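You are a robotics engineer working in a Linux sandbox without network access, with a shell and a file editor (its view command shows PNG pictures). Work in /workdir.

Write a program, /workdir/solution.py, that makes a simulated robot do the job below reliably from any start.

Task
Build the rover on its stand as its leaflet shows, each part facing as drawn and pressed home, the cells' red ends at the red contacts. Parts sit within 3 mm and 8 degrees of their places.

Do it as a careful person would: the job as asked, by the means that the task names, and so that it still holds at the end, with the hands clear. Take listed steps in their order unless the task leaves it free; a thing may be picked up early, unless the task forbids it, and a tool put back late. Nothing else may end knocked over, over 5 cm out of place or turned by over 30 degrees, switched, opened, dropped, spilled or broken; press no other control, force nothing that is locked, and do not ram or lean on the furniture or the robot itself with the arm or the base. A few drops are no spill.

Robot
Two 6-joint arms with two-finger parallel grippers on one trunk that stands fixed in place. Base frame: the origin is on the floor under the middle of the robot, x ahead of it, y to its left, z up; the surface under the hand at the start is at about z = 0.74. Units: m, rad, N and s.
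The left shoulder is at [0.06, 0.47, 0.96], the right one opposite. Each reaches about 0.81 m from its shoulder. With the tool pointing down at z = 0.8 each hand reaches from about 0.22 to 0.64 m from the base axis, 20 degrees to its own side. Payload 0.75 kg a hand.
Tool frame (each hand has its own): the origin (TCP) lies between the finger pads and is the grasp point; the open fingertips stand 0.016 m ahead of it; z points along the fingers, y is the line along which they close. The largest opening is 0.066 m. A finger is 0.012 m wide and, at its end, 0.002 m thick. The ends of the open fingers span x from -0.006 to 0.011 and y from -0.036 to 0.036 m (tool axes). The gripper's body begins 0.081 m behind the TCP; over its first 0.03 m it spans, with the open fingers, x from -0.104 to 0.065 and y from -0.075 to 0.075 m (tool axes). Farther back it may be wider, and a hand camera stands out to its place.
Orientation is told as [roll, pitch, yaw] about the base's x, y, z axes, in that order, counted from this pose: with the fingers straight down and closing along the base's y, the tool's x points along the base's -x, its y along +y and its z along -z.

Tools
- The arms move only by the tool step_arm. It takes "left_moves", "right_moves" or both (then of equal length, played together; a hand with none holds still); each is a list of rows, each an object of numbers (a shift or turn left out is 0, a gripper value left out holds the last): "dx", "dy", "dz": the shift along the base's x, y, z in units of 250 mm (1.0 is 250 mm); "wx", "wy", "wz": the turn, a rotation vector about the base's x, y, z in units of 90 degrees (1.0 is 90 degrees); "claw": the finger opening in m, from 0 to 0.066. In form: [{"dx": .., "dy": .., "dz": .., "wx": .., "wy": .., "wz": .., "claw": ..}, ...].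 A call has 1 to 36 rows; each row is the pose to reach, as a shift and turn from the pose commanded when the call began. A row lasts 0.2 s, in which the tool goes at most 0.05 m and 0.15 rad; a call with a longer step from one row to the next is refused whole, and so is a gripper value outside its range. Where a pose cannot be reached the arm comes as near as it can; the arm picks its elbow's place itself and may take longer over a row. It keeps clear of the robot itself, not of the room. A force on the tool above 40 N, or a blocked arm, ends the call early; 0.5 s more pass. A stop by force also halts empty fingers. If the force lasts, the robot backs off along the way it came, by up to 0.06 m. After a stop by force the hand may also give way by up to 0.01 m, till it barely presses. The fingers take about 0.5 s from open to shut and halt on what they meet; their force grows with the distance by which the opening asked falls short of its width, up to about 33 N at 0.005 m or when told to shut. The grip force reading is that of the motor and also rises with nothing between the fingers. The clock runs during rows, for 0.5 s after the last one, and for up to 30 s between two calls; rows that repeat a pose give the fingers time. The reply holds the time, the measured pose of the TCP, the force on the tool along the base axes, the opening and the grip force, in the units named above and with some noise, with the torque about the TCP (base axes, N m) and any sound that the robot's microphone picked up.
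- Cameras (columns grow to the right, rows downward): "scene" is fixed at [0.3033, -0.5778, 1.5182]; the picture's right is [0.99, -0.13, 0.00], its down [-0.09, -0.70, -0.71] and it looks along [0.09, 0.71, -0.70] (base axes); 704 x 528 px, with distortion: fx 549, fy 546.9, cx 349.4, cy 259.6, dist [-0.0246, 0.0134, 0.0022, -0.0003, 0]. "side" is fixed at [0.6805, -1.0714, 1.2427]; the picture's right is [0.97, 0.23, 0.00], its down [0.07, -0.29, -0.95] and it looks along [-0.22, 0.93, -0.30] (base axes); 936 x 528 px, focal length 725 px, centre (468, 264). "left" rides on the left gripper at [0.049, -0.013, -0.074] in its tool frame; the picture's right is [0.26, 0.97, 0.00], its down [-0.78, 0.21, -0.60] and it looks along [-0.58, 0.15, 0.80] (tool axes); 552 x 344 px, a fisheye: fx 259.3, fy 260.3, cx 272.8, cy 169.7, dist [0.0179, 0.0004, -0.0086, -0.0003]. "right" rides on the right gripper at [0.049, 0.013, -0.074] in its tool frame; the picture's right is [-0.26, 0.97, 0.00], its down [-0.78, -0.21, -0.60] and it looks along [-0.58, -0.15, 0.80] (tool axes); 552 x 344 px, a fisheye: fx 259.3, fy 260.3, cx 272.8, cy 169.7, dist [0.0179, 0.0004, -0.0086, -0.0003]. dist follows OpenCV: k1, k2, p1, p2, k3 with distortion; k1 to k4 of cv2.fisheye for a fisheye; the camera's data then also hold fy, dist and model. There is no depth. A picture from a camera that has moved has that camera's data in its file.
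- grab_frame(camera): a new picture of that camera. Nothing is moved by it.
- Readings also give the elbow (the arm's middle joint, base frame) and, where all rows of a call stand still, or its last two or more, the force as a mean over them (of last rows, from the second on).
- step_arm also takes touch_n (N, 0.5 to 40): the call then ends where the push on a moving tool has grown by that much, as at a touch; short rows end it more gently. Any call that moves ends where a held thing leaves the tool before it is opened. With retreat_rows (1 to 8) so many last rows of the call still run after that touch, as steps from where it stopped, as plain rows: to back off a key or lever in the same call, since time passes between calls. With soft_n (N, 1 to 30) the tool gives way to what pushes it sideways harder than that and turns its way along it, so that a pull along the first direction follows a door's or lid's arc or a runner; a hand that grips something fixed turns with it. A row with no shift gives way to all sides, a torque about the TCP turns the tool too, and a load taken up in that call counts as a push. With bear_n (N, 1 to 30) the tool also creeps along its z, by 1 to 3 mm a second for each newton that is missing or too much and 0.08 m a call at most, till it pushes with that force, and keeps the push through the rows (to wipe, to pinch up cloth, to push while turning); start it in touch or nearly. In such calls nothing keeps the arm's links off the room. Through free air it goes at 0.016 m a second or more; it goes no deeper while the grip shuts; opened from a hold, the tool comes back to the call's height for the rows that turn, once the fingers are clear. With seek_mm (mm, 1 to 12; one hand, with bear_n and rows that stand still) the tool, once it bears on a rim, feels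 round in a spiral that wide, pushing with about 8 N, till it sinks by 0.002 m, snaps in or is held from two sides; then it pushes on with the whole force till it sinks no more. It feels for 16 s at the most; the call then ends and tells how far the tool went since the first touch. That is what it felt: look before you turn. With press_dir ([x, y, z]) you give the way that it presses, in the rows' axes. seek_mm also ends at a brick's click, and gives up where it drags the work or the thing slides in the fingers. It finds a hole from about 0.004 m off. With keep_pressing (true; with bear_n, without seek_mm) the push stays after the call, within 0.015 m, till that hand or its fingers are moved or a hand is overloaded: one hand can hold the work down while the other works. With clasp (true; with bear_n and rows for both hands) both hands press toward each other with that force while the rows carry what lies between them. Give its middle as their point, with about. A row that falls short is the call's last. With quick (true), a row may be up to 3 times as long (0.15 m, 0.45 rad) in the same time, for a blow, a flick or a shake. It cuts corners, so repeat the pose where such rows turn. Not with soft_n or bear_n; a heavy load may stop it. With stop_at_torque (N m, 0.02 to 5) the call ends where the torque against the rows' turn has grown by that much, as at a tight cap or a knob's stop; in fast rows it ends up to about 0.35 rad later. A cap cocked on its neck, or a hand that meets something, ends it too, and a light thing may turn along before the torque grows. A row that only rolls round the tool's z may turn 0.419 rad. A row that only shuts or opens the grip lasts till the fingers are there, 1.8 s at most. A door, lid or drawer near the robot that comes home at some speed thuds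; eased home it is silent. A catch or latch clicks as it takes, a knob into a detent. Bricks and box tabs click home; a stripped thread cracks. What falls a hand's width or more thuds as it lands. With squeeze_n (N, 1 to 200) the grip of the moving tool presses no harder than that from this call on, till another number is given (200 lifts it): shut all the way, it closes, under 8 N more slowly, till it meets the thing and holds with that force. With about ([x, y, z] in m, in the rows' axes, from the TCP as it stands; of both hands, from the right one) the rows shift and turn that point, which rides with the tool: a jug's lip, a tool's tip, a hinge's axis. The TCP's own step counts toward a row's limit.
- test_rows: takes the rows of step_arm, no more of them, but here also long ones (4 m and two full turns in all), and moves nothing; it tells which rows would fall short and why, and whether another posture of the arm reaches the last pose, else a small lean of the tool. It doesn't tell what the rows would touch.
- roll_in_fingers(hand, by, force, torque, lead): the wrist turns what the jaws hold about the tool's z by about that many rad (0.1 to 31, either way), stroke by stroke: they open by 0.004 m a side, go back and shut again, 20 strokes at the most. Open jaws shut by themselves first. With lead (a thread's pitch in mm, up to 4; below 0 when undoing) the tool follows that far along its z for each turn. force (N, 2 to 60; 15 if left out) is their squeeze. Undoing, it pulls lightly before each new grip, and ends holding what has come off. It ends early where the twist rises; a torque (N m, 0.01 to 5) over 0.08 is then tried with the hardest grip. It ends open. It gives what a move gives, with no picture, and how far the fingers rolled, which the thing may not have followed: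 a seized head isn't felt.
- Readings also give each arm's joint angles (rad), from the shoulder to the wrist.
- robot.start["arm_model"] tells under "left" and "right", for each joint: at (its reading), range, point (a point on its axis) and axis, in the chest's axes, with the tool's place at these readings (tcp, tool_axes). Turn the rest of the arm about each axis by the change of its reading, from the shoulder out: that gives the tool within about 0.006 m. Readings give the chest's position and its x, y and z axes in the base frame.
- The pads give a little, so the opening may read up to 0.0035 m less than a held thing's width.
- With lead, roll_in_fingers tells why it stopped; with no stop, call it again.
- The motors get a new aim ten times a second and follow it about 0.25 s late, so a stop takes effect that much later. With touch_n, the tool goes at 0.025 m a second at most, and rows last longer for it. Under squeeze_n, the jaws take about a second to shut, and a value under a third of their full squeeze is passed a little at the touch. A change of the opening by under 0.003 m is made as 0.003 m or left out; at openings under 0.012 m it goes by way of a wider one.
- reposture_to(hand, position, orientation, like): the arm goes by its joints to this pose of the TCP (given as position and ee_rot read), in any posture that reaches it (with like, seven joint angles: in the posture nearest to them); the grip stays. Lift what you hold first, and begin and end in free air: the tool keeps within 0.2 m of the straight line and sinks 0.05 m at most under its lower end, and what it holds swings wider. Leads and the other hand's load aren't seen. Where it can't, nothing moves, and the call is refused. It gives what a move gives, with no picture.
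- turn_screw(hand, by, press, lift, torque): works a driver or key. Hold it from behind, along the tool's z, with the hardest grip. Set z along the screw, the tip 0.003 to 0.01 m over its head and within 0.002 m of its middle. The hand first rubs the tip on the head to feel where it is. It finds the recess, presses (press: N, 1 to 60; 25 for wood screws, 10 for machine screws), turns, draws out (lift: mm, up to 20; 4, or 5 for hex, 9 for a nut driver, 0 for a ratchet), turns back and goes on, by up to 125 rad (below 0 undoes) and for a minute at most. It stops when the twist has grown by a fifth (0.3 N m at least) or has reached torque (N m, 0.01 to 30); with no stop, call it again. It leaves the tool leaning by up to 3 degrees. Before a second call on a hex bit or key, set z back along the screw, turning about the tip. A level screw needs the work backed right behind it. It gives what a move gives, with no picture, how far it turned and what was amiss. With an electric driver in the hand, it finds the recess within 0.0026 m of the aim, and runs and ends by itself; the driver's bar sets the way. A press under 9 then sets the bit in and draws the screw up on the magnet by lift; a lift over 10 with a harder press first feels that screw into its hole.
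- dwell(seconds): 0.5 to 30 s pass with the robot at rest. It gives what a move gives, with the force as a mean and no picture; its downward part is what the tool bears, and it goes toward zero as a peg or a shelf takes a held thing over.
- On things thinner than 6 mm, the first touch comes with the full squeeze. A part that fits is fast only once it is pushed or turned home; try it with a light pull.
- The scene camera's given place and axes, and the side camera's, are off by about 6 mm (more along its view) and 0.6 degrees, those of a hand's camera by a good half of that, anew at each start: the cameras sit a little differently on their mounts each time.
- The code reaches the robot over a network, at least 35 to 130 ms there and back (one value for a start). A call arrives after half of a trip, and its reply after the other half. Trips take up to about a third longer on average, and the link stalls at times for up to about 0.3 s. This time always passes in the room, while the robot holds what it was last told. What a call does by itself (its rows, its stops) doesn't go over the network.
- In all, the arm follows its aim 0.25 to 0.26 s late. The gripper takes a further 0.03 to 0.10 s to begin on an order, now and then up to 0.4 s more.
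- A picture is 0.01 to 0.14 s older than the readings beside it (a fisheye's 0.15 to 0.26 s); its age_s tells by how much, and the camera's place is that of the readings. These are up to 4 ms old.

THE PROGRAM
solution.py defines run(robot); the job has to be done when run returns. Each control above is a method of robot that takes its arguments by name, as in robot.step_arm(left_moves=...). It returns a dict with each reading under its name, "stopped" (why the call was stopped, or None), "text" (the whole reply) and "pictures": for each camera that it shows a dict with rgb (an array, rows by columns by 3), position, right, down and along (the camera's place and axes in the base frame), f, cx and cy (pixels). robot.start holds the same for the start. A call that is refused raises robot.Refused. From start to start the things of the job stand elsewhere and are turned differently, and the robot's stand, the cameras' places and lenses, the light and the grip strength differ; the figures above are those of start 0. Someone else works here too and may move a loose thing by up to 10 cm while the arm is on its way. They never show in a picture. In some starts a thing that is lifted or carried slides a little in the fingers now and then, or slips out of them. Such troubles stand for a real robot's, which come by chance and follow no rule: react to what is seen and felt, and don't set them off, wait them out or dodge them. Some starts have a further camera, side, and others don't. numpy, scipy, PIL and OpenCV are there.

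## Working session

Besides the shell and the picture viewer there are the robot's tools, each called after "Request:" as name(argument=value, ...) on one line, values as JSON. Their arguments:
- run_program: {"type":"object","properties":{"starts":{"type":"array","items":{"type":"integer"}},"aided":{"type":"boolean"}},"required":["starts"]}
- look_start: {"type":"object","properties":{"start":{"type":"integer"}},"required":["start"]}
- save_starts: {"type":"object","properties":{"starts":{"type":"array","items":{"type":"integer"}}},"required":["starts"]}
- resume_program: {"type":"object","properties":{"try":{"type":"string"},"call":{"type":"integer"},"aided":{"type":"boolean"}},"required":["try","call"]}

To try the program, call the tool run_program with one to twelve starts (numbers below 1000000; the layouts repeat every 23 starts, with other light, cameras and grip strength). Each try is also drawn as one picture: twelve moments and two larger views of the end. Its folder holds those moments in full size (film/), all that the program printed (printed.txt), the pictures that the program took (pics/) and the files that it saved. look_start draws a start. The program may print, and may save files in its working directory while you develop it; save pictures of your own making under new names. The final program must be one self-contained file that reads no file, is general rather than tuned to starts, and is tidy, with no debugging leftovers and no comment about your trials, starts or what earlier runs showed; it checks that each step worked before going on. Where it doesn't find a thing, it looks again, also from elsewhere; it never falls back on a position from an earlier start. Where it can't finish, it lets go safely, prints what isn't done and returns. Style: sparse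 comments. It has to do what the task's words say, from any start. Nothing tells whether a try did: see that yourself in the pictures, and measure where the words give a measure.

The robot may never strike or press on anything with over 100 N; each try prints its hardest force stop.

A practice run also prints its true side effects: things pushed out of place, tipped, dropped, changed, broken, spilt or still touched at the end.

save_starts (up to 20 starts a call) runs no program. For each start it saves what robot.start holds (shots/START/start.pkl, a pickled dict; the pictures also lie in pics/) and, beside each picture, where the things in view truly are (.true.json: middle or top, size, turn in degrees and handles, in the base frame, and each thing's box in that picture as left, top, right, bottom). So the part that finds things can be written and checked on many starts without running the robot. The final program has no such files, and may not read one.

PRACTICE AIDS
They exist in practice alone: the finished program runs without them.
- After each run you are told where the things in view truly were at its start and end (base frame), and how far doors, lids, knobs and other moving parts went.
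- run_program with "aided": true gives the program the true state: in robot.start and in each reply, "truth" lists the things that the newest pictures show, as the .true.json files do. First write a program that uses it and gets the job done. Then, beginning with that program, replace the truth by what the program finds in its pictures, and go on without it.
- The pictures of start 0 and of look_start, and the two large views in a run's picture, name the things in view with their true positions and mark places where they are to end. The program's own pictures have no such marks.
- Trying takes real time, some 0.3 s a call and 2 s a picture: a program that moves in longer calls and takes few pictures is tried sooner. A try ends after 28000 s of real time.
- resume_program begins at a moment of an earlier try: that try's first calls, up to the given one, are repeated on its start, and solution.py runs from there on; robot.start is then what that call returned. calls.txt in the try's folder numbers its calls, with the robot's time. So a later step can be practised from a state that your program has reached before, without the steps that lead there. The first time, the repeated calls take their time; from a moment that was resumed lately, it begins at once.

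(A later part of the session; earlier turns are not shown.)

```bash
cd /workdir; cat src/i_plan.py
```

```text
# ---------------------------------------------------------------- planning

HANDOVER, RELAY, DETOUR, SKEW = 6.0, 5.0, 25.0, 0.14
SKEWS = [(0, 0)], [(15, 0), (-15, 0), (0, 12), (0, -12)], [(24, 0), (-24, 0), (0, 18), (0, -18)]
OPEN, RELEASE, STANDOFF, STROKE_GAP, PLATE = 9.0, 4.0, 35.0, 9.0, 4.5
BACK = pose((0, 0, -STANDOFF))


def hardship(arm, Ts, widths, opening, obstacles, also=(), slack=0.0, leeway=0.0):
    """How awkward and how tight each tool pose is; inf where it, or it shifted in these ways, can't be taken.

    The hand may seem to overlap things by slack for nothing, and by leeway more at a price."""
    shape = Ts.shape[:-2]
    Ts, widths = Ts.reshape(-1, 4, 4), np.broadcast_to(widths, shape).ravel()
    index = np.flatnonzero(Ts[:, 2, 3] - 110 * Ts[:, 2, 2] > 25)
    cost, q = np.full(len(Ts), np.inf), np.zeros((len(Ts), 6))
    q[index], cost[index] = arm.strain(Ts[index])
    for shift in also:
        index = np.flatnonzero(np.isfinite(cost))
        cost[index] += 0.2 * arm.strain(poses(Ts[index, :3, 3] + shift, Ts[index, :3, :3]))[1]
    for T in arm.shunned:
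        cost += 3 * np.exp(-(length(Ts[:, :3, 3] - T[:3, 3]) / 25) ** 2 - 2 * ((Ts[:, :3, :3] - T[:3, :3]) ** 2).sum((1, 2)))
    room = np.full(len(Ts), 5.0)
    for extra in (None, *{opening, 0}):
        index = np.flatnonzero(np.isfinite(cost) & (room > -leeway))
        for k in np.array_split(index, len(index) // 3000 + 1):
            spheres = arm.limb(q[k]) if extra is None else hand_at(Ts[k], widths[k] + extra, arm.side)
            room[k] = np.minimum(room[k], clearance(obstacles, *spheres, 5) + slack)
    return (cost + tightness(room + leeway) + 4 * np.maximum(0.2 - room, 0)).reshape(shape)


def skewed(Ts, skew):
    """Tool poses turned about their pads, by angles about the vertical and about the level line across the jaws."""
    R = about(2, np.full(Ts.shape[:-2], skew[0] * DEG))
    if skew[1]:
        across = unit(np.cross(Ts[..., :3, 1], EZ)).reshape(-1, 3)
        R = R @ Rotation.from_rotvec(across * skew[1] * DEG).as_matrix().reshape(R.shape)
    R = R @ Ts[..., :3, :3]
    return poses(Ts[..., :3, :3] @ PAD + Ts[..., :3, 3] - R @ PAD, R)


def misfit(body, Ts, widths, opening):
    """What it costs that skewed fingers close beside a body rather than on it; inf where they don't go round it."""
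    miss = 0
    for side in (-1, 1):
        pads = (Ts[:, :3, :3] @ (PAD + np.outer(side * (widths / 2 - 1), EY))[..., None])[..., 0] + Ts[:, :3, 3]
        miss = np.maximum(miss, clearance(body, pads[:, None], np.zeros(1), 10))
    free = clearance(body, *hand_at(Ts, widths + opening), 3) > 0.5
    return np.where(free & (miss < 4), (miss / 2) ** 2, np.inf)


def touches(arm, spots, costs, way, obstacles, avoid=None):
    """Tool poses that press the shut fingertips on one of the spots, the points that touch and the costs; best first."""
    R = np.array([swing(EZ, d) for d in sphere_points(400) if d @ way > 0.4])[:, None] @ about(2, np.arange(12) * np.pi / 6)
    # Both fingers share the push: one alone, lying at a slant, digs in.
    R = np.tile(R[np.abs(R[..., 1] @ way) < 0.36], (len(spots), 1, 1))
    spots, costs = (np.repeat(x, len(R) // len(x), 0) for x in (spots, costs))
    tips = (1.8, 0, 16) + (4.9, 2.1, 0) * np.clip(6 * way @ R, -1, 1)
    Ts = poses(spots - (R @ tips[..., None])[..., 0], R)
    costs = costs + (np.arccos(np.clip(R[..., 2] @ way, -1, 1)) / (45 * DEG)) ** 2
    costs += hardship(arm, poses(Ts[:, :3, 3] - 3 * way, R), 0.0, 0, obstacles, [-30 * way, 25 * way])
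    some = np.flatnonzero(np.isfinite(costs))
    if avoid and len(some):
        room = np.minimum(*(sphere_gap(*spheres, *avoid) for spheres in (hand_at(Ts[some], 0.0, arm.side), arm.limb(arm.strain(Ts[some])[0]))))
        costs[some] += 3 * tightness((room - 15) / 25 + 0.2)
    some = np.argsort(costs)[:np.isfinite(costs).sum()]
    return Ts[some], tips[some], costs[some]


def unsteadiness(helper, seat):
    """What it costs that the arm which is to hold the chassis down stands far from the rests."""
    return seat.overhangs * np.clip((length(RESTS - helper.chain.shoulder[:2]).min() - 690) / 5, 0, 7)


class Plan:
    """What each grasp of a part costs each arm on the way to its goal, regrasps included.

    The goal is one of several poses of the part; in this plain plan, any place on the mat."""

    def __init__(self, bench, part):
        self.bench, self.part, self.kind, self.grasps, self.sweeps = bench, part, part.kind, part.kind.grasps, 0
        self.values = {arm: self.ending(arm, self.grasps.Ts, self.grasps.widths).min(1) for arm in bench.arms}

    def ending(self, arm, Gs, widths, slack=0.0):
        """The cost of bringing the part to each of its goals with each grasp."""
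        return np.minimum(lying_cost(self.kind, Gs, widths), RELAY)[:, None]

    def things(self, *but):
        return [body for body in self.bench.obstacles(self.part, *but) if body[0] is not BENCH]

    def worth(self, arm):
        return self.values[arm] + self.grasps.costs

    def takers(self, arm, G, width):
        """Grasps with which the other arm could take the part over: costs, indices and poses in the part's frame."""
        taker, grasps, symmetries = self.bench.other(arm), self.grasps, self.kind.symmetries
        index = grasps.best(self.worth(taker), 600 // len(symmetries))
        index = np.union1d(index, np.argsort(self.worth(taker))[:600 // len(symmetries)])
        Gs, index = (symmetries @ grasps.Ts[index, None]).reshape(-1, 4, 4), index.repeat(len(symmetries))
        facing = Gs[:, :3, 2] @ G[:3, 2]
        cost = HANDOVER + self.worth(taker)[index] + 1.5 * (1 + facing) ** 2
        keep = np.flatnonzero(np.isfinite(cost) & (facing < 0.3) & ~self.kind.edgewise(Gs))
        keep = keep[np.argsort(cost[keep])[:450]]
        mine, sizes = hand_at(np.array([G, G]), np.array([width - 2, width + RELEASE]), arm.side)
        room = sphere_gap(*hand_at(Gs[keep], grasps.widths[index[keep]] + OPEN / 2, taker.side), mine.reshape(-1, 3), np.tile(sizes, 2) + 2)
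        # Jaws that close the same way must not reach in between each other.
        mine, sizes = hand_at(G, np.array(0.0), arm.side)
        nested = (np.abs(Gs[keep, :3, 1] @ G[:3, 1]) > 0.6) & (sphere_gap(*hand_at(Gs[keep], np.array(0.0), taker.side), mine, sizes) < 3)
        cost = cost[keep] + tightness(~nested * room / 3)
        order = np.argsort(cost)[:np.isfinite(cost).sum()]
        return cost[order], index[keep[order]], Gs[keep[order]]

    def lying_value(self):
        return RELAY + min((self.worth(arm) + self.grasps.laying).min() for arm in self.values)

    def sweep(self, favourites):
        """Allows for one more regrasp."""
        lying, updates = self.lying_value(), {}
        for arm, values in self.values.items():
            updates[arm] = np.minimum(values, lying + self.grasps.laying)
            spread = self.grasps.best(self.grasps.costs + self.grasps.laying, 24)
            for k in np.union1d(self.grasps.best(favourites[arm], 24), spread):
                if updates[arm][k] > HANDOVER + self.worth(self.bench.other(arm)).min():
                    updates[arm][k] = self.takers(arm, self.grasps.Ts[k], self.grasps.widths[k])[0].min(initial=updates[arm][k])
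        self.values, self.sweeps = updates, self.sweeps + 1

    def reaching(self, arm, Ts, widths, opening):
        """What it costs to bring the open fingers from the standoff to each tool pose, and to lift them from there."""
        obstacles, widths = self.bench.obstacles(self.part), np.broadcast_to(widths, Ts.shape[:-2])
        cost = hardship(arm, Ts, widths, opening, obstacles, [25 * EZ], leeway=self.bench.leeway)
        for share in (1, 0.4):
            ok = np.isfinite(cost)
            cost[ok] += 0.2 * hardship(arm, Ts[ok] @ pose(share * BACK[:3, 3]), widths[ok] + opening, 0, obstacles, leeway=self.bench.leeway)
        ok = np.isfinite(cost)
        cost[ok] += 4 * (clearance(obstacles, *hand_at(pose(25 * EZ) @ Ts[ok], widths[ok], arm.side), 3) < 1)
        return cost

    def picking(self, arm, T, index, skew=(0, 0)):
        """What it costs to take the part from pose T with these grasps, in each of its like poses."""
        Ts = skewed(T @ self.kind.symmetries @ self.grasps.Ts[index, None], skew)
        widths, opening = np.broadcast_to(self.grasps.widths[index, None], Ts.shape[:2]), OPEN + 0.3 * np.abs(skew).sum()
        cost = self.reaching(arm, Ts, widths, opening)
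        if any(skew):
            ok = np.isfinite(cost)
            cost[ok] += misfit([(self.part.shape, T)], Ts[ok], widths[ok], opening)
        return cost + 1 + Ts[..., 2, 2] + SKEW * np.abs(skew) @ (1, 1.5)

    def hidden(self, arm, T):
        """The share of the part that the hand's camera can't see from the standoff of a tool pose."""
        eye = (T @ BACK @ arm.mount)[:3, 3]
        sight = apply(self.part.T, self.kind.skin) - eye
        return np.mean(cast(self.bench.bodies(self.part), eye, unit(sight))[0] < length(sight) - 3)

    def picks(self):
        """The ways to pick the part up, best first: cost, arm, grasp, its width and its skew."""
        everything, found = np.arange(len(self.grasps.Ts)), []
        for skews in SKEWS:
            if min((cost.min() for *_, cost in found), default=np.inf) > 3:
                found += [(arm, skew, self.picking(arm, self.part.T, everything, skew)) for arm in self.values for skew in skews]
        favourites = {arm: np.min([cost.min(1) for other, _, cost in found if other is arm], 0) + self.grasps.costs for arm in self.values}
        least = min(favourites[arm].min() for arm in self.values) + min(self.worth(arm).min() for arm in self.values)
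        while self.sweeps < 3 and min((favourites[arm] + self.values[arm]).min() for arm in self.values) > least + RELAY * (self.sweeps + 1) + 3 * self.sweeps:
            self.sweep(favourites)
        ways = []
        for arm, skew, cost in found:
            # A grasp with no known way onward still gets the part out to where it can be laid down.
            total = cost + np.minimum(self.worth(arm), self.grasps.costs + DETOUR)[:, None]
            for k in self.grasps.best(total.min(1), 12):
                for like in np.argsort(total[k])[:np.isfinite(total[k]).sum()][:7:3]:
                    ways.append((total[k, like], arm, self.kind.symmetries[like] @ self.grasps.Ts[k], self.grasps.widths[k], skew))
        ways = [(cost + 8 * self.hidden(arm, skewed(self.part.T @ G, skew)) ** 2, arm, G, width, skew)
                for cost, arm, G, width, skew in sorted(ways, key=lambda way: way[0])[:60]]
        return sorted(ways, key=lambda way: way[0])

    def meetings(self, arm, G, width):
        """Poses of the part in the air at which the other arm can take it, with that arm's grasp; best first."""
        taker, obstacles, found = self.bench.other(arm), self.bench.obstacles(self.part), []
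        costs, index, Gs = self.takers(arm, G, width)
        middle = (arm.chain.shoulder + taker.chain.shoulder) / 2 * (1, 1, 0)
        Ts = poses(middle + RANDOM.uniform((230, -200, 70), (480, 200, 240), (6000, 3)), Rotation.random(6000, random_state=RANDOM).as_matrix())
        risk, Ts = Ts[:, 2, 3] / 150 + overhang(Ts[:, :3, 3]).clip(0) / 12, Ts @ pose(-apply(G, PAD))
        own = arm.strain(Ts @ G)[1] + risk
        Ts, own = Ts[np.isfinite(own)], own[np.isfinite(own)]
        for k in np.sort(np.unique(self.grasps.family[index], return_index=True)[1])[:6]:
            wide = self.grasps.widths[index[k]]
            cost = costs[k] + own + taker.strain(Ts @ Gs[k])[1] + taker.strain(Ts @ Gs[k] @ BACK)[1]
            some = np.argsort(cost)[:min(60, np.isfinite(cost).sum())]
            for hand, grasp, gap in ((arm, G, width), (taker, Gs[k], wide)):
                centres, radii = hand_at(Ts[some] @ grasp, gap + OPEN, hand.side)
                cost[some] += tightness(clearance(obstacles, centres, radii + 25) / 10) + hardship(hand, Ts[some] @ grasp @ BACK, gap, OPEN, obstacles)
            found += [(cost[j], Ts[j], Gs[k], wide) for j in some if np.isfinite(cost[j])]
        return sorted(found, key=lambda way: way[0])

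    def lay_downs(self, arm, G, width, flat=True):
        """Costs of leaving the part on a free spot of the mat, on its safe side or on any, and these poses."""
        kind, things, heights = self.kind, self.things(), np.outer((4, 40), EZ)
        spots = RANDOM.uniform((-175, -375, 0), (250, 375, 0), (6000, 3))
        spots = spots[clearance(things, spots[:, None] + heights, np.ones(2), 40) > np.median(kind.shape.half) + 6]
        spots = np.resize(spots, (6000, 3))
        R = np.resize(kind.lying[:3, :3] if flat else kind.rests, (len(spots), 3, 3))
        R = about(2, RANDOM.uniform(0, 2 * np.pi, len(R))) @ R @ RANDOM.choice(kind.symmetries, len(R))[:, :3, :3]
        if not flat:
            R[1::3] = Rotation.random(len(R[1::3]), random_state=RANDOM).as_matrix()
        Ts = kind.laid(R, spots)
        lifts = RANDOM.choice((0, 2.5), len(Ts))
        cost = lifts / 2 + self.reaching(arm, poses(Ts[:, :3, 3] + np.outer(lifts, EZ), Ts[:, :3, :3]) @ G, width, OPEN)
        cost += np.maximum(np.abs(spots[:, :2] - (20, 0)) - (140, 290), 0).sum(1) / 30
        cost += (np.maximum(self.bench.remoteness(spots) - 570, 0) / 28) ** 2
        cost += (not flat) * ((Ts[:, 2, :3] @ kind.centre + Ts[:, 2, 3]) / 3 + 3 * kind.unrest(Ts))
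        cost, Ts = cost[np.isfinite(cost)][:1500], Ts[np.isfinite(cost)][:1500]
        if not len(Ts):
            return cost, Ts
        shadows = (kind.skin @ Ts[:, :3, :3].transpose(0, 2, 1) + Ts[:, None, :3, 3]) * (1, 1, 0)
        room = np.min([clearance(things, shadows + height, np.ones(len(kind.skin)), 20) for height in heights], 0)
        on_mat = (shadows[..., 0] > -188).all(1) & (np.abs(shadows[..., 1]) < 388).all(1)
        cost += np.where(on_mat & (room > 6), (20 - room) / 6, np.inf)
        for height in (0, 30):
            cost += (15 - clearance(things, *hand_at(pose(height * EZ) @ Ts @ G, np.full(len(Ts), width), arm.side), 15)) / 10
        best = np.argsort(cost)[:min(400, np.isfinite(cost).sum())]
        return cost[best], Ts[best]

    def relays(self, arm, G, width):
        """Poses on the mat in which to leave the part for a better grasp, with their costs; best first."""
        cost, Ts = self.lay_downs(arm, G, width)
        onward = np.full(len(Ts), np.inf)
        for taker in self.values:
            index = self.grasps.best(self.worth(taker) + self.grasps.laying, 12)
            tools = Ts[:, None, None] @ self.kind.symmetries @ self.grasps.Ts[index, None]
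            rough = taker.strain(tools)[1] + 2 * (1 + tools[..., 2, 2]) + np.where(tools[..., 2, 2] < -0.6, 0, np.inf)
            rough = (rough.min(2) + self.worth(taker)[index]).min(1, initial=np.inf)
            for j in np.argsort(cost + rough)[:min(12, np.isfinite(rough).sum())]:
                onward[j] = min(onward[j], (self.picking(taker, Ts[j], index).min(1) + self.worth(taker)[index]).min())
        cost = RELAY + cost + onward
        return [(cost[j], Ts[j]) for j in np.argsort(cost)[:np.isfinite(cost).sum()]]


class Seating(Plan):
    """The goals are the part's like poses in its seat."""

    def __init__(self, bench, part, seat):
        self.seat, self.goals = seat, part.kind.symmetries
        super().__init__(bench, part)

    def ending(self, arm, Gs, widths, slack=0.0):
        seat, goal = self.seat, self.bench.rover @ self.seat.T
        Ts = goal @ self.goals @ Gs[:, None]
        reach = Ts[..., :3, :3] @ PAD + Ts[..., :3, 3] - apply(goal, self.kind.tip)
        moment, lean = np.cross(reach, seat.push), np.arccos(np.clip(Ts[..., :3, 2] @ seat.push, -1, 1))
        cost = (0.1 * np.abs((moment * Ts[..., :3, 1]).sum(-1)) + 0.04 * length(moment) + (lean / (48 * DEG)) ** 2
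                + 0.03 * np.maximum(np.abs(reach @ seat.push) - 30, 0) + unsteadiness(self.bench.other(arm), seat))
        if not self.kind.round:
            # A camera that looks straight down the part can't tell how it leans.
            sight = unit(apply(goal, self.kind.tip) - (Ts @ arm.mount)[..., :3, 3])
            cost += 2 * np.exp(-(np.arccos(np.clip(sight @ seat.push, -1, 1)) / (18 * DEG)) ** 2)
        obstacles, leeway, widths = self.bench.obstacles(self.part), self.bench.leeway / 2, np.broadcast_to(widths[:, None], cost.shape)
        shifts = [-(seat.depth + 25) * seat.push, (10 - 15 * seat.push[2]) * seat.push]
        cost += hardship(arm, Ts, widths, RELEASE, obstacles, shifts, slack, leeway)
        for share in (1, 0.5):
            ok = np.isfinite(cost)
            cost[ok] += 0.1 * hardship(arm, pose(share * shifts[0]) @ Ts[ok], widths[ok], 0, obstacles, (), slack - share, leeway)
        return cost


class Raking(Plan):
    """The goals are strokes in which a long part, stood on end, pushes another one to where it is easier to take."""

    def __init__(self, bench, stick, part):
        self.bench, self.part, self.goals, self.costs = bench, stick, [], []
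        things = self.things(part)
        ways = [distance * rot(angle * DEG * EZ)[:, 0] for angle in range(0, 360, 15) for distance in (40, 70, 100, 130)]
        for cost, way in sorted(((self.pushing(part, things, way), way) for way in ways), key=lambda pair: pair[0]):
            if cost < np.inf and len(self.goals) < 80 and all(length(way - other) > 40 for _, other in self.goals):
                for extra, T in self.stances(part, things, way):
                    self.goals.append((T, way))
                    self.costs.append(cost + extra)
        if not self.goals:
            raise Trouble(f"the {part.name} can't be raked in")
        super().__init__(bench, stick)

    def pushing(self, part, things, way):
        """What it costs to have a part pushed this way: less where it ends near the robot and far from other things."""
        skin, end = apply(part.T, part.skin) - self.bench.sunk(part) * EZ, part.middle + way
        shifts = [way + 45 * EZ] + [share * way + 2.5 * EZ for share in np.linspace(1, 15 / length(way), 10)]
        room, remoteness = clearance(things, skin + np.array(shifts)[:, None], np.ones(len(skin)), 40), self.bench.remoteness(end)
        if room.min() < 0 or (np.abs(end[:2] - (50, 0)) > (220, 390)).any() or remoteness > max(self.bench.remoteness(part.middle) - 15, 620):
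            return np.inf
        return max(remoteness - 600, 0) / 12 + 60 / (room[:2].min() + 5) + length(way) / 100

    def stances(self, part, things, way):
        """Costs and poses of the stick behind a part from which it is free to go that way."""
        shape, heading = self.part.shape, swing(EX, unit(way + 0.01 * EY))
        skin, centre = apply(part.T, part.skin) - self.bench.sunk(part) * EZ, apply(part.T, part.kind.centre) * (1, 1, 0)
        behind, axis = ((centre - skin) @ unit(way)).max() + STROKE_GAP, np.eye(3)[shape.half.argmax()]
        path = np.linspace(0, 1, 10)[:, None, None] * (way + STROKE_GAP * unit(way)) + 4 * EZ
        for foot, spin, tilt in itertools.product((-axis, axis), range(4), (0, 25)):
            R = rot(-tilt * DEG * EY) @ heading @ rot(spin * np.pi / 2 * EZ) @ swing(foot, -EZ)
            points = shape.points @ R.T
            sole = points[points[:, 2] < points[:, 2].min() + 8] @ heading
            toe = heading @ (sole[:, 0].max() + behind, (sole[:, 1].min() + sole[:, 1].max()) / 2, sole[:, 2].min())
            for floor in (0, PLATE)[:1 + (skin[:, 2].max() > 2 * PLATE + 1)]:
                T = pose(centre + floor * EZ - toe, R)
                if clearance(things, apply(T, self.part.skin) + path, np.ones(len(self.part.skin)), 8).min() > 3:
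                    yield 15 / np.ptp(sole[:, 1]) + tilt / 25 + floor / 3, T
                    break

    def ending(self, arm, Gs, widths, slack=0.0):
        starts, ways = map(np.array, zip(*self.goals))
        cost = np.tile(self.costs, (len(Gs), 1))
        for share in (0, 1.1, 0.5):
            g, k = np.nonzero(np.isfinite(cost))
            Ts = poses(starts[k, :3, 3] + share * ways[k], starts[k, :3, :3]) @ Gs[g]
            cost[g, k] += hardship(arm, Ts, widths[g], 0, self.bench.obstacles(self.part), [35 * EZ], slack - 3) / 2
        return cost
```

```bash
cd /workdir; cat V.py; cat tmp/ho.py; cat src/e_arm.py
```

```text
import pickle,json,time,sys,glob,os,re
for _f in sorted(glob.glob('/workdir/src/*.py')): exec(compile(open(_f).read(),_f,'exec'))
def dbg(*a): print(*a)
def dbg_match(*a): pass
dbg_step=dbg_sight=dbg_match
np.set_printoptions(precision=2,suppress=True,linewidth=170)
def start(s): return pickle.load(open(f'/workdir/shots/{s}/start.pkl','rb'))
def gam(rgb,g=.65): return (255*(rgb/255.)**g).astype(np.uint8)
def overlay(p,outlines,sc=3,box=None,g=.65):
    im=cv2.resize(gam(p.rgb,g),None,fx=sc,fy=sc,interpolation=cv2.INTER_CUBIC)
    for o in outlines:
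        w=getattr(o,'weights',np.ones(len(o.pixels)))
        for (u,v),a in zip(o.pixels,w): cv2.circle(im,(int(((u+.5)*sc-.5)*16),int(((v+.5)*sc-.5)*16)),13,(0,255,0) if a>.4 else (255,0,255),-1,cv2.LINE_AA,4)
    if box is not None: im=im[max(0,int(box[1]*sc)):int(box[3]*sc),max(0,int(box[0]*sc)):int(box[2]*sc)]
    return im
def around(p,shape,T,size=300,outl=None,pad=1.15,text='',draw=True):
    X=apply(T,shape.middle); c=p.project(X)[0]; r=pad*shape.radius*p.focal[0]/np.linalg.norm(X-p.T[:3,3])+4; k=size/(2*r)
    M=np.array([[k,0,size/2-k*c[0]],[0,k,size/2-k*c[1]]]); im=cv2.warpAffine(gam(p.rgb),M,(size,size),flags=cv2.INTER_CUBIC)
    if draw:
        o=outl or Outline(p,shape,T,[b for b in p.bodies if b[0] is not shape or apart(b[1],T)[0]>8],max(1.5,5/k)); w=getattr(o,'weights',np.ones(len(o.pixels)))
        for uv,a in zip(o.pixels@M[:,:2].T+M[:,2],w): cv2.circle(im,tuple((uv*16).astype(int)),13,(0,255,0) if a>.4 else (255,0,255),-1,cv2.LINE_AA,4)
    if text: cv2.putText(im,text,(3,14),0,.45,(0,0,0),3); cv2.putText(im,text,(3,14),0,.45,(255,255,0),1)
    return im
def sheet(ims,nc,out='/workdir/tmp/a.png'):
    H=max(i.shape[0] for i in ims); W=max(i.shape[1] for i in ims)
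    ims=[np.pad(i,((0,H-i.shape[0]),(0,W-i.shape[1]),(0,0))) for i in ims]
    while len(ims)%nc: ims.append(ims[0]*0)
    cv2.imwrite(out,np.vstack([np.hstack(ims[i:i+nc]) for i in range(0,len(ims),nc)])[...,::-1])
def truth0(s):
    T={}
    for f in glob.glob(f'/workdir/shots/{s%23}/pics/000_*.true.json'):
        for t in json.load(open(f))['things']: T[(t['name'],tuple(t['centre']))]=t
    return list(T.values())
def centre(s):
    w=min([t['centre'] for t in truth0(s) if t['name']=='rover wheel'],key=lambda c:c[1])
    return np.array([w[0]*1000-93,w[1]*1000-172,740])
def ang(step): return np.array(step)*[1,1,1,57.3,57.3,57.3]
class Replay:
    def __init__(s,run):
        D=s.D=pickle.load(open(f'/workdir/runs/{run}/log.pkl','rb')); s.dz=pose((0,0,-2.4*run.startswith('010'))); s.log=D['log']; s.n=int(run.split('start')[1]); s.c=centre(s.n); s.cal=[]
        for k,a in enumerate(D['arms']):
            c=Calibration(Chain(2*k-1,a['shoulder'],a['heading'])); S=a['sightings']; c.add(*S[0]); c.sightings=list(S[:-1]); c.add(*S[-1]); c.add(*c.sightings.pop()); s.cal.append(c)
        T=D['easel']; s.fixed=STATION+[(LEAFLET,T),(LEAFLET_FOOT,T@inv(LEAFLET_LEAN))]
        s.racked=[(CELL,pose((-115.7+40*k,159.8,4))) for k in range(2)]+[(WHEEL,pose((92.2,171+46*k,31))) for k in range(4)]
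    def pic(s,i,extra=[]):
        e=s.log[i]; p=Picture(e['data']); tools=[s.dz@c.predict(q)[0] for c,q in zip(s.cal,e['q'])]
        k={'left':0,'right':1}.get(e['cam']); T=s.dz@s.D['scene'] if k is None else tools[k]@s.D['arms'][k]['mount']
        p.hands=[(finger_shape(round(g) or -2),t) for g,t in zip(e['gap'],tools)]
        return p.posed(T,s.fixed+s.racked+extra+p.hands)
CELL,WHEEL=Shape(cell()),Shape(wheel())
NAMES={'rover computer':'computer','rover heat sink':'heat sink','motor board':'motor board','rover fuse':'fuse','rover lamp':'lamp','laser scanner':'scanner','camera mast':'mast','range sensor':'range sensor','rover bumper':'bumper','rover wheel':'wheel','rover cell':'cell'}
def groups(R):
    G={}
    for i,e in enumerate(R.log):
        if isinstance(e['tag'],tuple) and e['tag'][0] in NAMES: G.setdefault((NAMES[e['tag'][0]],tuple(e['tag'][1])),[]).append(i)
    return G
class FakeRobot:
    def __init__(s,n): s.start=start(n)
def offline(run, cls=None):
    """A bench with a replay's calibration and parts found from its pictures."""
    R=Replay(run); R.racked=[]
    b=(cls or Finder)(FakeRobot(R.n),[Part(x.name) for x in SEATS]); b.easel=R.fixed[3:]; b.margin=20
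    for a,c,d in zip(b.arms,R.cal,R.D['arms']):
        a.chain=c.chain; a.calibration=c; a.mount=d['mount']
        T=a.motors.forward(a.home); b.link.reply[a.name+'_position']=T[:3,3]/1000; b.link.reply[a.name+'_ee_rot']=Rotation.from_matrix(T[:3,:3]@TOOL_DOWN).as_euler('xyz')
    f=f'/workdir/tmp/found_{run}.pkl'
    if not os.path.exists(f):
        C=Chart([R.pic(i) for i in range(17)])
        for p in b.lost(): b.identify(p,C)
        pickle.dump([p.T for p in b.parts],open(f,'wb'))
    for p,T in zip(b.parts,pickle.load(open(f,'rb'))):
        p.T=T.copy()
        if p.name not in RACKED: p.T[2,3]-=min(p.kind.lowest(p.T),0) if p.kind.lowest(p.T)<0 else p.kind.lowest(p.T)*(p.kind.lowest(p.T)<3)
    return b
class Log:
    def __init__(s,run):
        D=s.D=pickle.load(open(f'/workdir/runs/{run}/log.pkl','rb')); s.n=int(run.split('start')[1]); s.c=centre(s.n); s.calls,s.pics,s.matches=D['calls'],D['pics'],D['matches']
    def pic(s,i,but=()):
        e=s.pics[i]; p=Picture(dict(e['data'],rgb=cv2.imdecode(e['jpg'],1))); k={'left':0,'right':1}.get(e['cam'])
        p.hands=[(finger_shape(round(g) or -2),t) for g,t in zip(e['gap'],e['tool'])]
        bodies=[(CHASSIS,e.get('rover',pose()))]+STATION[1:]+list(zip((LEAFLET,LEAFLET_FOOT),e['easel']))+p.hands
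        for n,T,h,grip,seated in e['parts']:
            if n in but and not seated: continue
            if h: bodies.append((KINDS[n].shape,e['tool'][h=='right']@grip))
            elif T is not None: bodies.append((KINDS[n].shape,T))
        return p.posed(e['scene'] if k is None else e['tool'][k]@e['mount'][k],bodies)
def motors(side): return Chain(side,(60,-470*side,960))
def reply_pose(r,h): return pose(np.array(r[h+'_position'])*1000,Rotation.from_euler('xyz',r[h+'_ee_rot']).as_matrix()@TOOL_DOWN)
ROW=np.array([250,250,250,np.pi/2,np.pi/2,np.pi/2])
def row_step(w): return np.array([w.get(a,0) for a in ('dx','dy','dz','wx','wy','wz')])*ROW
def bench_from(run, i, cls=None):
    """The bench as it was believed to be at picture i of a run."""
    L=Log(run); e=L.pics[i]
    b=(cls or Builder)(FakeRobot(L.n%23),[Part(x.name) for x in SEATS]); b.margin=20; b.easel=list(zip((LEAFLET,LEAFLET_FOOT),e['easel'])); b.rover=e['rover']; b.scene_camera=e['scene']
    for k,(a,d) in enumerate(zip(b.arms,L.D['arms'])):
        a.chain=Chain(2*k-1,d['shoulder'],d['heading']); c=a.calibration=Calibration(a.chain); S=d['sightings']; c.add(*S[0]); c.sightings=list(S[:-1]); c.add(*S[-1]); c.add(*c.sightings.pop()); a.mount=d['mount']
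        T=a.motors.forward(e['q'][k]); b.link.reply[a.name+'_position']=T[:3,3]/1000; b.link.reply[a.name+'_ee_rot']=Rotation.from_matrix(T[:3,:3]@TOOL_DOWN).as_euler('xyz'); b.link.reply[a.name+'_finger_gap']=e['gap'][k]/1000
        a.aim=a.q-a.sag(a.q)
    a=b.arms[0]; R=rot(-a.chain.heading*EZ); origin=pose(a.motors.shoulder-R@a.chain.shoulder,R)
    b.walls.append((Shape([box("blind", (PEDESTAL[0] - 300, 0), (300, 620), (600, PEDESTAL[1]))], 100), inv(origin)))
    for p,s,(n,T,h,grip,seated) in zip(b.parts,SEATS,e['parts']):
        p.T,p.grip,p.seat=T,grip,s if seated else None
        if h: p.holder=b.arms[h=='right']; p.holder.load=p; p.width=p.holder.gap+1; p.likeness=1
    return L,b
def survey_pictures(run):
    """The bench at the first identification and the pictures taken until then, posed by the final calibration."""
    n=int(re.search(r'p(\d+) identify',open(f'/workdir/runs/{run}/dbg.txt').read()).group(1)); L,b=bench_from(run,n); P=[]
    for i,e in enumerate(L.pics[:n+1]):
        p=Picture(dict(e['data'],rgb=cv2.imdecode(e['jpg'],1))); k={'left':0,'right':1}.get(e['cam']); tools=[a.calibration.predict(q)[0] for a,q in zip(b.arms,e['q'])]
        p.hands=[x for g,t in zip(e['gap'],tools) for x in ((finger_shape(round(g) or -2),t),(PALM,t))]
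        P.append(p.posed(b.scene_camera if k is None else tools[k]@b.arms[k].mount,b.bodies()+p.hands))
    return L,b,P
def true_middles(L,name): return np.array([t['centre'] for t in truth0(L.n) if NAMES.get(t['name'])==name])*1000-L.c
import sys; sys.path.insert(0,'/workdir')
import V
from V import *
old=V.overhang
def new(points): return 2.0*(np.maximum(TABLE[0, 0] - points[..., 0], points[..., 1] - TABLE[1, 1]) + 75 + 0.4 * points[..., 2])
for run in sys.argv[1:]:
    lines=open(f'/workdir/runs/{run}/dbg.txt').read().splitlines()
    for l,m in zip(lines,lines[1:]):
        g=re.search(r'p(\d+) next (.+) (left|right) (\[.*)',l)
        if not g: continue
        ways=eval(g.group(4).replace('inf','99')); 
        if min(ways,key=lambda w:w[1])[0]!='hand_over' or ways[0][0]!='finish': continue
        L,b=bench_from(run,int(g.group(1))); part=[p for p in b.parts if p.holder][0]; arm=part.holder
        seat=[s for s in SEATS if s.name==part.name and not any(p.seat is s for p in b.parts)][0]; G=inv(part.grip); plan=Seating(b,part,seat); out=[]
        for f in (old,new):
            V.overhang=f; ms=plan.meetings(arm,G,part.width)
            if ms:
                c,T=ms[0][:2]; p=apply(T@G,PAD); out.append('%s %.1f'%(p.round(),c-p[2]/150-max(f(p),0)/20))
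        print(part.name,out,flush=True)


# ---------------------------------------------------------------- arms

# Per joint: rad per N m of weight and of push, and the lag that friction causes without a load.
SAG = np.array([0, 2.6, 2.4, 10, 7, 15]) / 1000
GIVE = np.array([14, 3.4, 2.7, 11, 7, 20]) / 1000
PLAY = np.array([1.2, 3.5, 3, 2.3, 3.3, 2.5]) / 1000
BIG = np.array([False, True, True, False, False, False])
LEAST_BEND, MOST_LAG = 0.4, 0.12
PEDESTAL = np.array([170.0, 830.0])


def gravity_torque(chain, q):
    upper, fore, _, R, elbow, wrist = chain.links(q)
    J, tcp, torque = chain.jacobian(q), wrist + R[:, 2] * HAND_LENGTH, np.zeros(6)
    for mass, at, joints in ((0.8, chain.shoulder + upper @ (20, 0, 206), 2), (0.75, elbow + fore[:, 2] * 190, 3),
                             (0.12, wrist + R[:, 2] * 45, 5), (0.6, tcp + R @ (-24, 0, -90), 6)):
        weight = -9.81e-3 * mass * EZ
        torque[:joints] += (np.r_[weight, np.cross(at - tcp, weight)] @ J)[:joints]
    return torque


class Calibration:
    """Where the fingers truly are at given joint readings, learnt from pictures of the chassis."""

    LOCAL = np.array([0.04, 0.06, 0.06, 0.15, 0.15, 0.2]) * DEG
    SPAN = np.array([0.25, 0.25, 0.3, 0.5, 0.5, 0.7])
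    PROBES = RANDOM.uniform((-0.4, 0.6, 0.45, -1.3, 0.5, -3), (1.2, 1.2, 1.3, 1.3, 1.9, 3), (50, 6))

    def __init__(self, chain):
        self.chain, self.offsets, self.drift, self.sightings = chain, np.zeros(6), np.zeros((16, 3)), []

    def features(self, q):
        """The nudges that each source of error, at its usual size, gives the tool."""
        q = q + self.offsets
        upper, fore, _, R, _, wrist = self.chain.links(q)
        J, torque, nothing = self.chain.jacobian(q), gravity_torque(self.chain, q), np.zeros((3, 2))
        reach = wrist + R[:, 2] * HAND_LENGTH - self.chain.shoulder
        return np.hstack([
            J * np.array([1, 1.5, 2, 3, 3, 3]) * DEG,
            np.r_[np.diag([12.0, 12, 3]), np.zeros((3, 3))],
            np.array([np.r_[np.cross(e, reach), e] for e in (EX, EY)]).T * 0.3 * DEG,
            np.r_[np.c_[upper[:, 2], fore[:, 2]], nothing] * 2,
            np.r_[R, np.zeros((3, 3))] * 2,
            np.r_[nothing, R[:, :2]] * 0.5 * DEG,
            (J * torque)[:, 1:] * np.array([0.2, 0.5, 2, 2, 5]) * DEG,
            (J * np.tanh(torque / (1, 1, 1, 0.05, 0.05, 0.01)))[:, 3:] * 0.5 * DEG]), J * self.LOCAL

    def kinship(self, a, b):
        return np.exp(-0.5 * (((a[:, None] - b) / self.SPAN) ** 2).sum(2)).repeat(6, 0).repeat(6, 1)

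    def add(self, q, T, info):
        self.sightings = self.sightings[:12] + self.sightings[12:][-70:] + [(q, T, info)]
        self.qs = np.array([q for q, _, _ in self.sightings])
        for again in (True, False):
            F, local = (np.vstack(x) for x in zip(*map(self.features, self.qs)))
            covariance = F @ F.T + local @ local.T * self.kinship(self.qs, self.qs)
            errors = []
            for k, (q, T, info) in enumerate(self.sightings):
                rows = slice(6 * k, 6 * k + 6)
                covariance[rows, rows] += (np.linalg.inv(info + belief(50, 20)) + np.linalg.inv(belief(0.2, 0.08))
                                           + 0.3 * local[rows] @ local[rows].T)
                errors.append(between(self.chain.forward(q + self.offsets), T) + self.chain.jacobian(q + self.offsets) @ self.offsets)
            self.F, self.local, self.inverse = F, local, np.linalg.inv(covariance)
            self.weights = self.inverse @ np.concatenate(errors)
            if again:
                self.offsets = (F.T @ self.weights)[:6] * np.array([1, 1.5, 2, 3, 3, 3]) * DEG
        Ts = np.array([self.predict(q)[0] for q in self.PROBES])
        wrists = (self.chain.forward(self.PROBES + self.offsets) - Ts)[:, :3] @ (0, 0, -HAND_LENGTH, 1)
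        self.drift = np.linalg.lstsq(Ts.reshape(-1, 16), wrists, rcond=None)[0]

    def rough(self, Ts):
        """The chain's joint angles for many tool poses, and the distance from shoulder to wrist."""
        return self.chain.solve(poses(Ts[..., :3, 3] + Ts.reshape(*Ts.shape[:-2], 16) @ self.drift, Ts[..., :3, :3]))

    def predict(self, q):
        """The tool's pose and its covariance."""
        T, (F, local) = self.chain.forward(q + self.offsets), self.features(q)
        covariance = F @ F.T + 1.3 * local @ local.T
        if not self.sightings:
            return T, covariance
        shared = F @ self.F.T + local @ self.local.T * self.kinship(q[None], self.qs)
        step = shared @ self.weights - self.chain.jacobian(q + self.offsets) @ self.offsets
        return nudged(T, step), covariance - shared @ self.inverse @ shared.T


class Trouble(Exception):
    """A step didn't work."""


class Link:
    """The robot, its latest readings, the count of parts heard to snap home, and whether the chassis may have slid."""

    def __init__(self, robot):
        self.robot, self.reply, self.snaps, self.jolted = robot, robot.start, 0, False

    def listen(self, reply):
        sounds = "".join(line for line in reply.get("text", "").splitlines() if line.startswith("heard"))
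        self.snaps += ("snap" in sounds) - ("pop" in sounds)
        return reply

    def step(self, **arguments):
        self.reply = self.listen(self.robot.step_arm(**arguments))
        self.jolted |= bool(self.reply["stopped"])
        return self.reply

    def picture(self, camera):
        return Picture(self.listen(self.robot.grab_frame(camera=camera))["pictures"][camera])


class Arm:
    """q is the joint readings, aim the joint angles last commanded, tool the fingers' true pose."""

    def __init__(self, link, name):
        self.link, self.name, self.side = link, name, -1 if name == "left" else 1
        start = link.reply
        shoulder = np.array(start["chest position"]) + np.array(start["arm_model"][name]["point"][1]) @ np.array(start["chest axes"])
        self.motors = Chain(self.side, shoulder * 1000)
        self.mount = nominal_mount(self.side)
        self.aim, self.idle, self.drag = self.q - self.sag(self.q), self.force, self.torques
        self.grey, self.load, self.shunned = None, None, []
        self.home = self.motors.solve(pose((300, -480 * self.side, 1010), TOOL_DOWN))[0]
        self.set_origin(pose())

    def set_origin(self, T):
        self.chain = Chain(self.side, apply(inv(T), self.motors.shoulder), -rotvec(T)[2])
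        self.calibration = Calibration(self.chain)

    def reading(self, name):
        return np.array(self.link.reply[f"{self.name}_{name}"])

    @property
    def q(self):
        R = Rotation.from_euler("xyz", self.reading("ee_rot")).as_matrix() @ TOOL_DOWN
        return self.motors.solve(pose(self.reading("position") * 1000, R))[0]

    @property
    def gap(self):
        return float(self.reading("finger_gap")) * 1000

    @property
    def force(self):
        return self.reading("ft_force")

    @property
    def torques(self):
        """What the motors give beyond the arm's weight."""
        J = self.motors.jacobian(self.q)
        return -(self.force @ J[:3] / 1000 + self.reading("torque") @ J[3:])

    @property
    def tool(self):
        return self.calibration.predict(self.q)[0]

    @property
    def lag(self):
        return self.aim + self.sag(self.q) - self.q

    def sag(self, q):
        return SAG * gravity_torque(self.motors, q)

    def play(self, q):
        return PLAY + 0.58 * BIG * np.abs(self.sag(q))

    def tare(self):
        """Takes the present readings for friction alone."""
        self.idle, self.drag = self.force, self.torques

    def push(self, way):
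        return (self.idle - self.force) @ way

    def jacobian(self, q, point):
        q = q + self.calibration.offsets
        return lever(self.chain.forward(q)[:3, :3] @ point) @ self.chain.jacobian(q)

    def turns(self, q, step, point, free=PLAY > 0):
        """Changes of the free joints that come nearest to nudging a point of the tool, with the elbow kept bent."""
        weights, change = np.array([1, 1, 1, 30, 30, 30.0]), np.zeros(6)
        J = weights[:, None] * self.jacobian(q, point)
        change[free] = np.linalg.lstsq(J[:, free], weights * step, rcond=None)[0]
        if change[2] < min(LEAST_BEND - q[2], 0):
            change, free = np.eye(6)[2] * min(LEAST_BEND - q[2], 0), free & (np.arange(6) != 2)
            change[free] = np.linalg.lstsq(J[:, free], weights * step - J @ change, rcond=None)[0]
        return change

    def joints(self, T):
        """Joint readings for a tool pose; at the end of its reach the tool leans instead."""
        q = self.calibration.rough(T)[0] - self.calibration.offsets
        q += max(LEAST_BEND - q[2], 0) * np.array([0, -0.5, 1, 0, 0, 0])
        for _ in range(4):
            change = self.turns(q, between(self.calibration.predict(q)[0] @ pose(PAD), T @ pose(PAD)), PAD)
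            q += change * min(1, 0.1 / (np.abs(change).max() + 1e-9))
        return q

    def reaches(self, T):
        q = self.joints(T)
        return apart(self.calibration.predict(q)[0], T)[1] < 2 * DEG and within_range(q)

    def pedestal_room(self, q):
        """Room between the hand and the robot's own stand, as the robot reckons it."""
        Ts, (centres, radii, _) = self.motors.forward(q), hand_spheres(self.side)
        outside = centres[radii > 20] @ np.swapaxes(Ts[..., :3:2, :3], -1, -2) + Ts[..., None, :3:2, 3] - PEDESTAL
        return (length(outside.clip(0)) - radii[radii > 20]).min(-1)

    def strain(self, Ts):
        """Rough joint readings for many tool poses, and how awkward each is; inf where out of reach."""
        true, reach = self.calibration.rough(Ts)
        q = true - self.calibration.offsets
        room = np.minimum(q - JOINT_RANGE[:, 0], JOINT_RANGE[:, 1] - q)
        room[..., 2] = np.minimum(room[..., 2], np.minimum(q[..., 2], true[..., 2]) - 0.46)
        room[..., 3] -= 0.5
        room[..., 4] = np.minimum(room[..., 4], q[..., 4] - 0.2)
        cost = (np.maximum(1 - room / (0.2, 0.1, 0.4, 0.6, 0.3, 0.3), 0) ** 2).sum(-1)
        ok = (room.min(-1) > 0.04) & (reach > 280)
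        ok[ok] = self.pedestal_room(q[ok]) > 18
        return q, np.where(ok, cost, np.inf)

    def limb(self, q):
        """Spheres along the forearm."""
        *_, elbow, wrist = self.chain.links(q + self.calibration.offsets)
        return elbow[..., None, :] + (wrist - elbow)[..., None, :] * np.linspace(0, 0.8, 5)[:, None], np.full(5, 50.0)

    # ------------------------------------------------------------ free moves

    def send(self, aims, claw=None, **options):
        """Commands joint angles row by row; False if that was cut short."""
        fine = []
        for a, b in zip([self.aim, *aims], aims):
            pieces = int(max(np.array(apart(*self.motors.forward([a, b]))) / (47, 0.143))) + 1
            fine += list(np.linspace(a, b, pieces + 1)[1:])
        while fine:
            count = 20 if len(fine) > 22 else len(fine)
            start, rows = self.motors.forward(self.aim), []
            for aim in self.motors.forward(fine[:count]):
                step = between(start, aim) / (250, 250, 250, np.pi / 2, np.pi / 2, np.pi / 2)
                rows.append(dict(zip(("dx", "dy", "dz", "wx", "wy", "wz"), step.tolist())))
                if claw is not None:
                    rows[-1]["claw"] = float(np.clip(claw, 0, 66)) / 1000
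            reply = self.link.step(**{f"{self.name}_moves": rows}, **options)
            if reply["stopped"] or "out of reach" in reply["text"]:
                self.aim = self.q
                return False
            self.aim, fine = fine[count - 1], fine[count:]
        return True

    def grip(self, claw, squeeze=200):
        self.send([self.aim] * 3, claw, squeeze_n=squeeze)

    def spaced(self, path, pace):
        """Joint angles for the rows along a path, eased at both ends."""
        fine = np.vstack([np.linspace(a, b, int(np.abs(b - a).max() / 0.02) + 2) for a, b in zip(path, path[1:])])
        Ts = self.motors.forward(fine)
        turn = np.linalg.norm(np.diff(Ts[:, :3, :3], axis=0), axis=(1, 2)) / np.sqrt(2)
        shift = np.linalg.norm(np.diff(Ts[:, :3, 3], axis=0), axis=1)
        way = np.r_[0, np.cumsum(np.max([shift / 45, turn / 0.14, np.abs(np.diff(fine, axis=0)).max(1) / 0.2], 0) / pace + 1e-9)]
        n = int(np.ceil(way[-1] + (1 if way[-1] > 1 else 0)))
        strides = np.r_[0.5, np.ones(n - 2), 0.5] if n > 1 else np.ones(1)
        marks = np.cumsum(strides) / strides.sum() * way[-1]
        return np.stack([np.interp(marks, way, column) for column in fine.T], 1)

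    def follow(self, path, pace=1.0, claw=None):
        """Runs through joint waypoints, allowing for sag and friction; False if that was cut short."""
        begin = anchor = self.q
        aims, sense = [], np.clip(self.lag / self.play(begin), -1, 1)
        for q in self.spaced([begin, *path], pace):
            moved = np.abs(q - anchor) > 0.001
            sense, anchor = np.where(moved, np.sign(q - anchor), sense), np.where(moved, q, anchor)
            aims.append(q - self.sag(q) + sense * self.play(q))
        if not self.send(aims + aims[-1:], claw):
            return False
        # A lag that friction can't explain means that the command isn't where it was thought to be.
        play, lag = self.play(self.q), self.lag
        likely = lag - 0.3 * (lag - sense * play) * (sense * (self.q - begin) > 0.05)
        self.aim = self.aim + np.clip(likely, -play - 0.006, play + 0.006) - lag
        self.tare()
        return True

    def glide(self, T, pace=0.5, claw=None):
        """Goes to a tool pose in a straight line."""
        now = self.tool
        step = between(now, T)
        count = int(np.linalg.norm(step[:3]) / 20) + 1
        return self.follow([self.joints(nudged(now, step * k / count)) for k in range(1, count + 1)], pace, claw)

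    # ------------------------------------------------------------ fine moves

    def shift(self, step, point):
        """Nudges a point of the tool; the big joints stick when they turn back, so they are spared small turns."""
        q, lag = self.q, self.lag
        change = self.turns(q, step, point)
        change = self.turns(q, step, point, ~(BIG & (change * lag < 0) & (np.abs(change) < 0.004)))
        change *= min(1, 0.03 / (np.abs(change).max() + 1e-9))
        sense = np.sign(change) * (np.abs(change) > 0.001)
        return self.inch(change + sense * np.maximum(0.7 * self.play(q) - sense * lag, 0))

    def inch(self, *changes):
        """Changes the aim; False after a stop, unless that was only for the lag which a firm push brings."""
        if self.send([self.aim + change for change in changes + changes[-1:]]):
            return True
        reason = self.link.reply["stopped"] or ""
        self.send([self.q - self.sag(self.q)] * 2)
        return "blocked" in reason

    def creep(self, T, point, way, short=0.0):
        """Steers a point of the tool along a way to its place at pose T, or to a touch; gives the distance left.

        Where it would get within the distance short of that place while off its line, it first corrects that."""
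        before, stride, waited = np.inf, 0, 0
        for _ in range(40):
            error = between(self.tool @ pose(point), T @ pose(point))
            left = error[:3] @ way
            aside = error[:3] - left * way
            stalled = before - left < 0.35 * stride and stride > 1
            if 1.2 < before - left < np.inf and left > short + 1:
                self.tare()
            dbg_step(self, left, aside, error[3:], way)
            if left < 0.5 or self.push(way) > (3.5 if stalled else 10) or length(self.force - self.idle) > 22:
                break
            stride = min(left, np.clip(left - short - 1, 2, 4))
            if left - stride < short < left - 0.3 and length(aside) > 0.7 and waited < 4:
                stride, waited = 0.3, waited + 1
            before = left
            if not self.shift(np.r_[(0.8 if left > short - 1.5 else 0.3) * aside + stride * way, 0.6 * error[3:]], point):
                break
        return left

    def bear(self, force, point, way, rub=0.0, aside=0.0):
        """Sets the motors to push along a way, and a little aside; a force of the size rub circles round that push."""
        J, across = self.jacobian(self.q, point)[:3] / 1000, swing(EZ, way)[:, :2].T
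        push, relief, lag = force * way + aside, across @ J[:, 0] @ across, self.lag[0]
        # The base joint counts as blocked beyond a certain lag, so a hard push leans to where it needs less of that joint.
        excess = push @ J[:, 0] - np.clip(push @ J[:, 0], -MOST_LAG / GIVE[0], MOST_LAG / GIVE[0])
        push -= unit(relief) * np.clip(excess / length(relief), -0.3 * force, 0.3 * force)
        change = GIVE * (push @ J + (force > 0) * BIG * self.drag - self.torques)
        angles = np.arange(12 if rub else 0) * 40 * DEG + RANDOM.uniform(0, 7)
        changes = np.vstack([0.65 * change, change, change + GIVE * (rub * np.c_[np.cos(angles), np.sin(angles)] @ across @ J), change])
        changes[:, 0] = np.clip(changes[:, 0], -MOST_LAG - lag, MOST_LAG - lag)
        return self.inch(*changes)

    def ease(self, point, way):
        for _ in range(3):
            if self.push(way) < 2.5:
                break
            self.bear(0, point, way)
```

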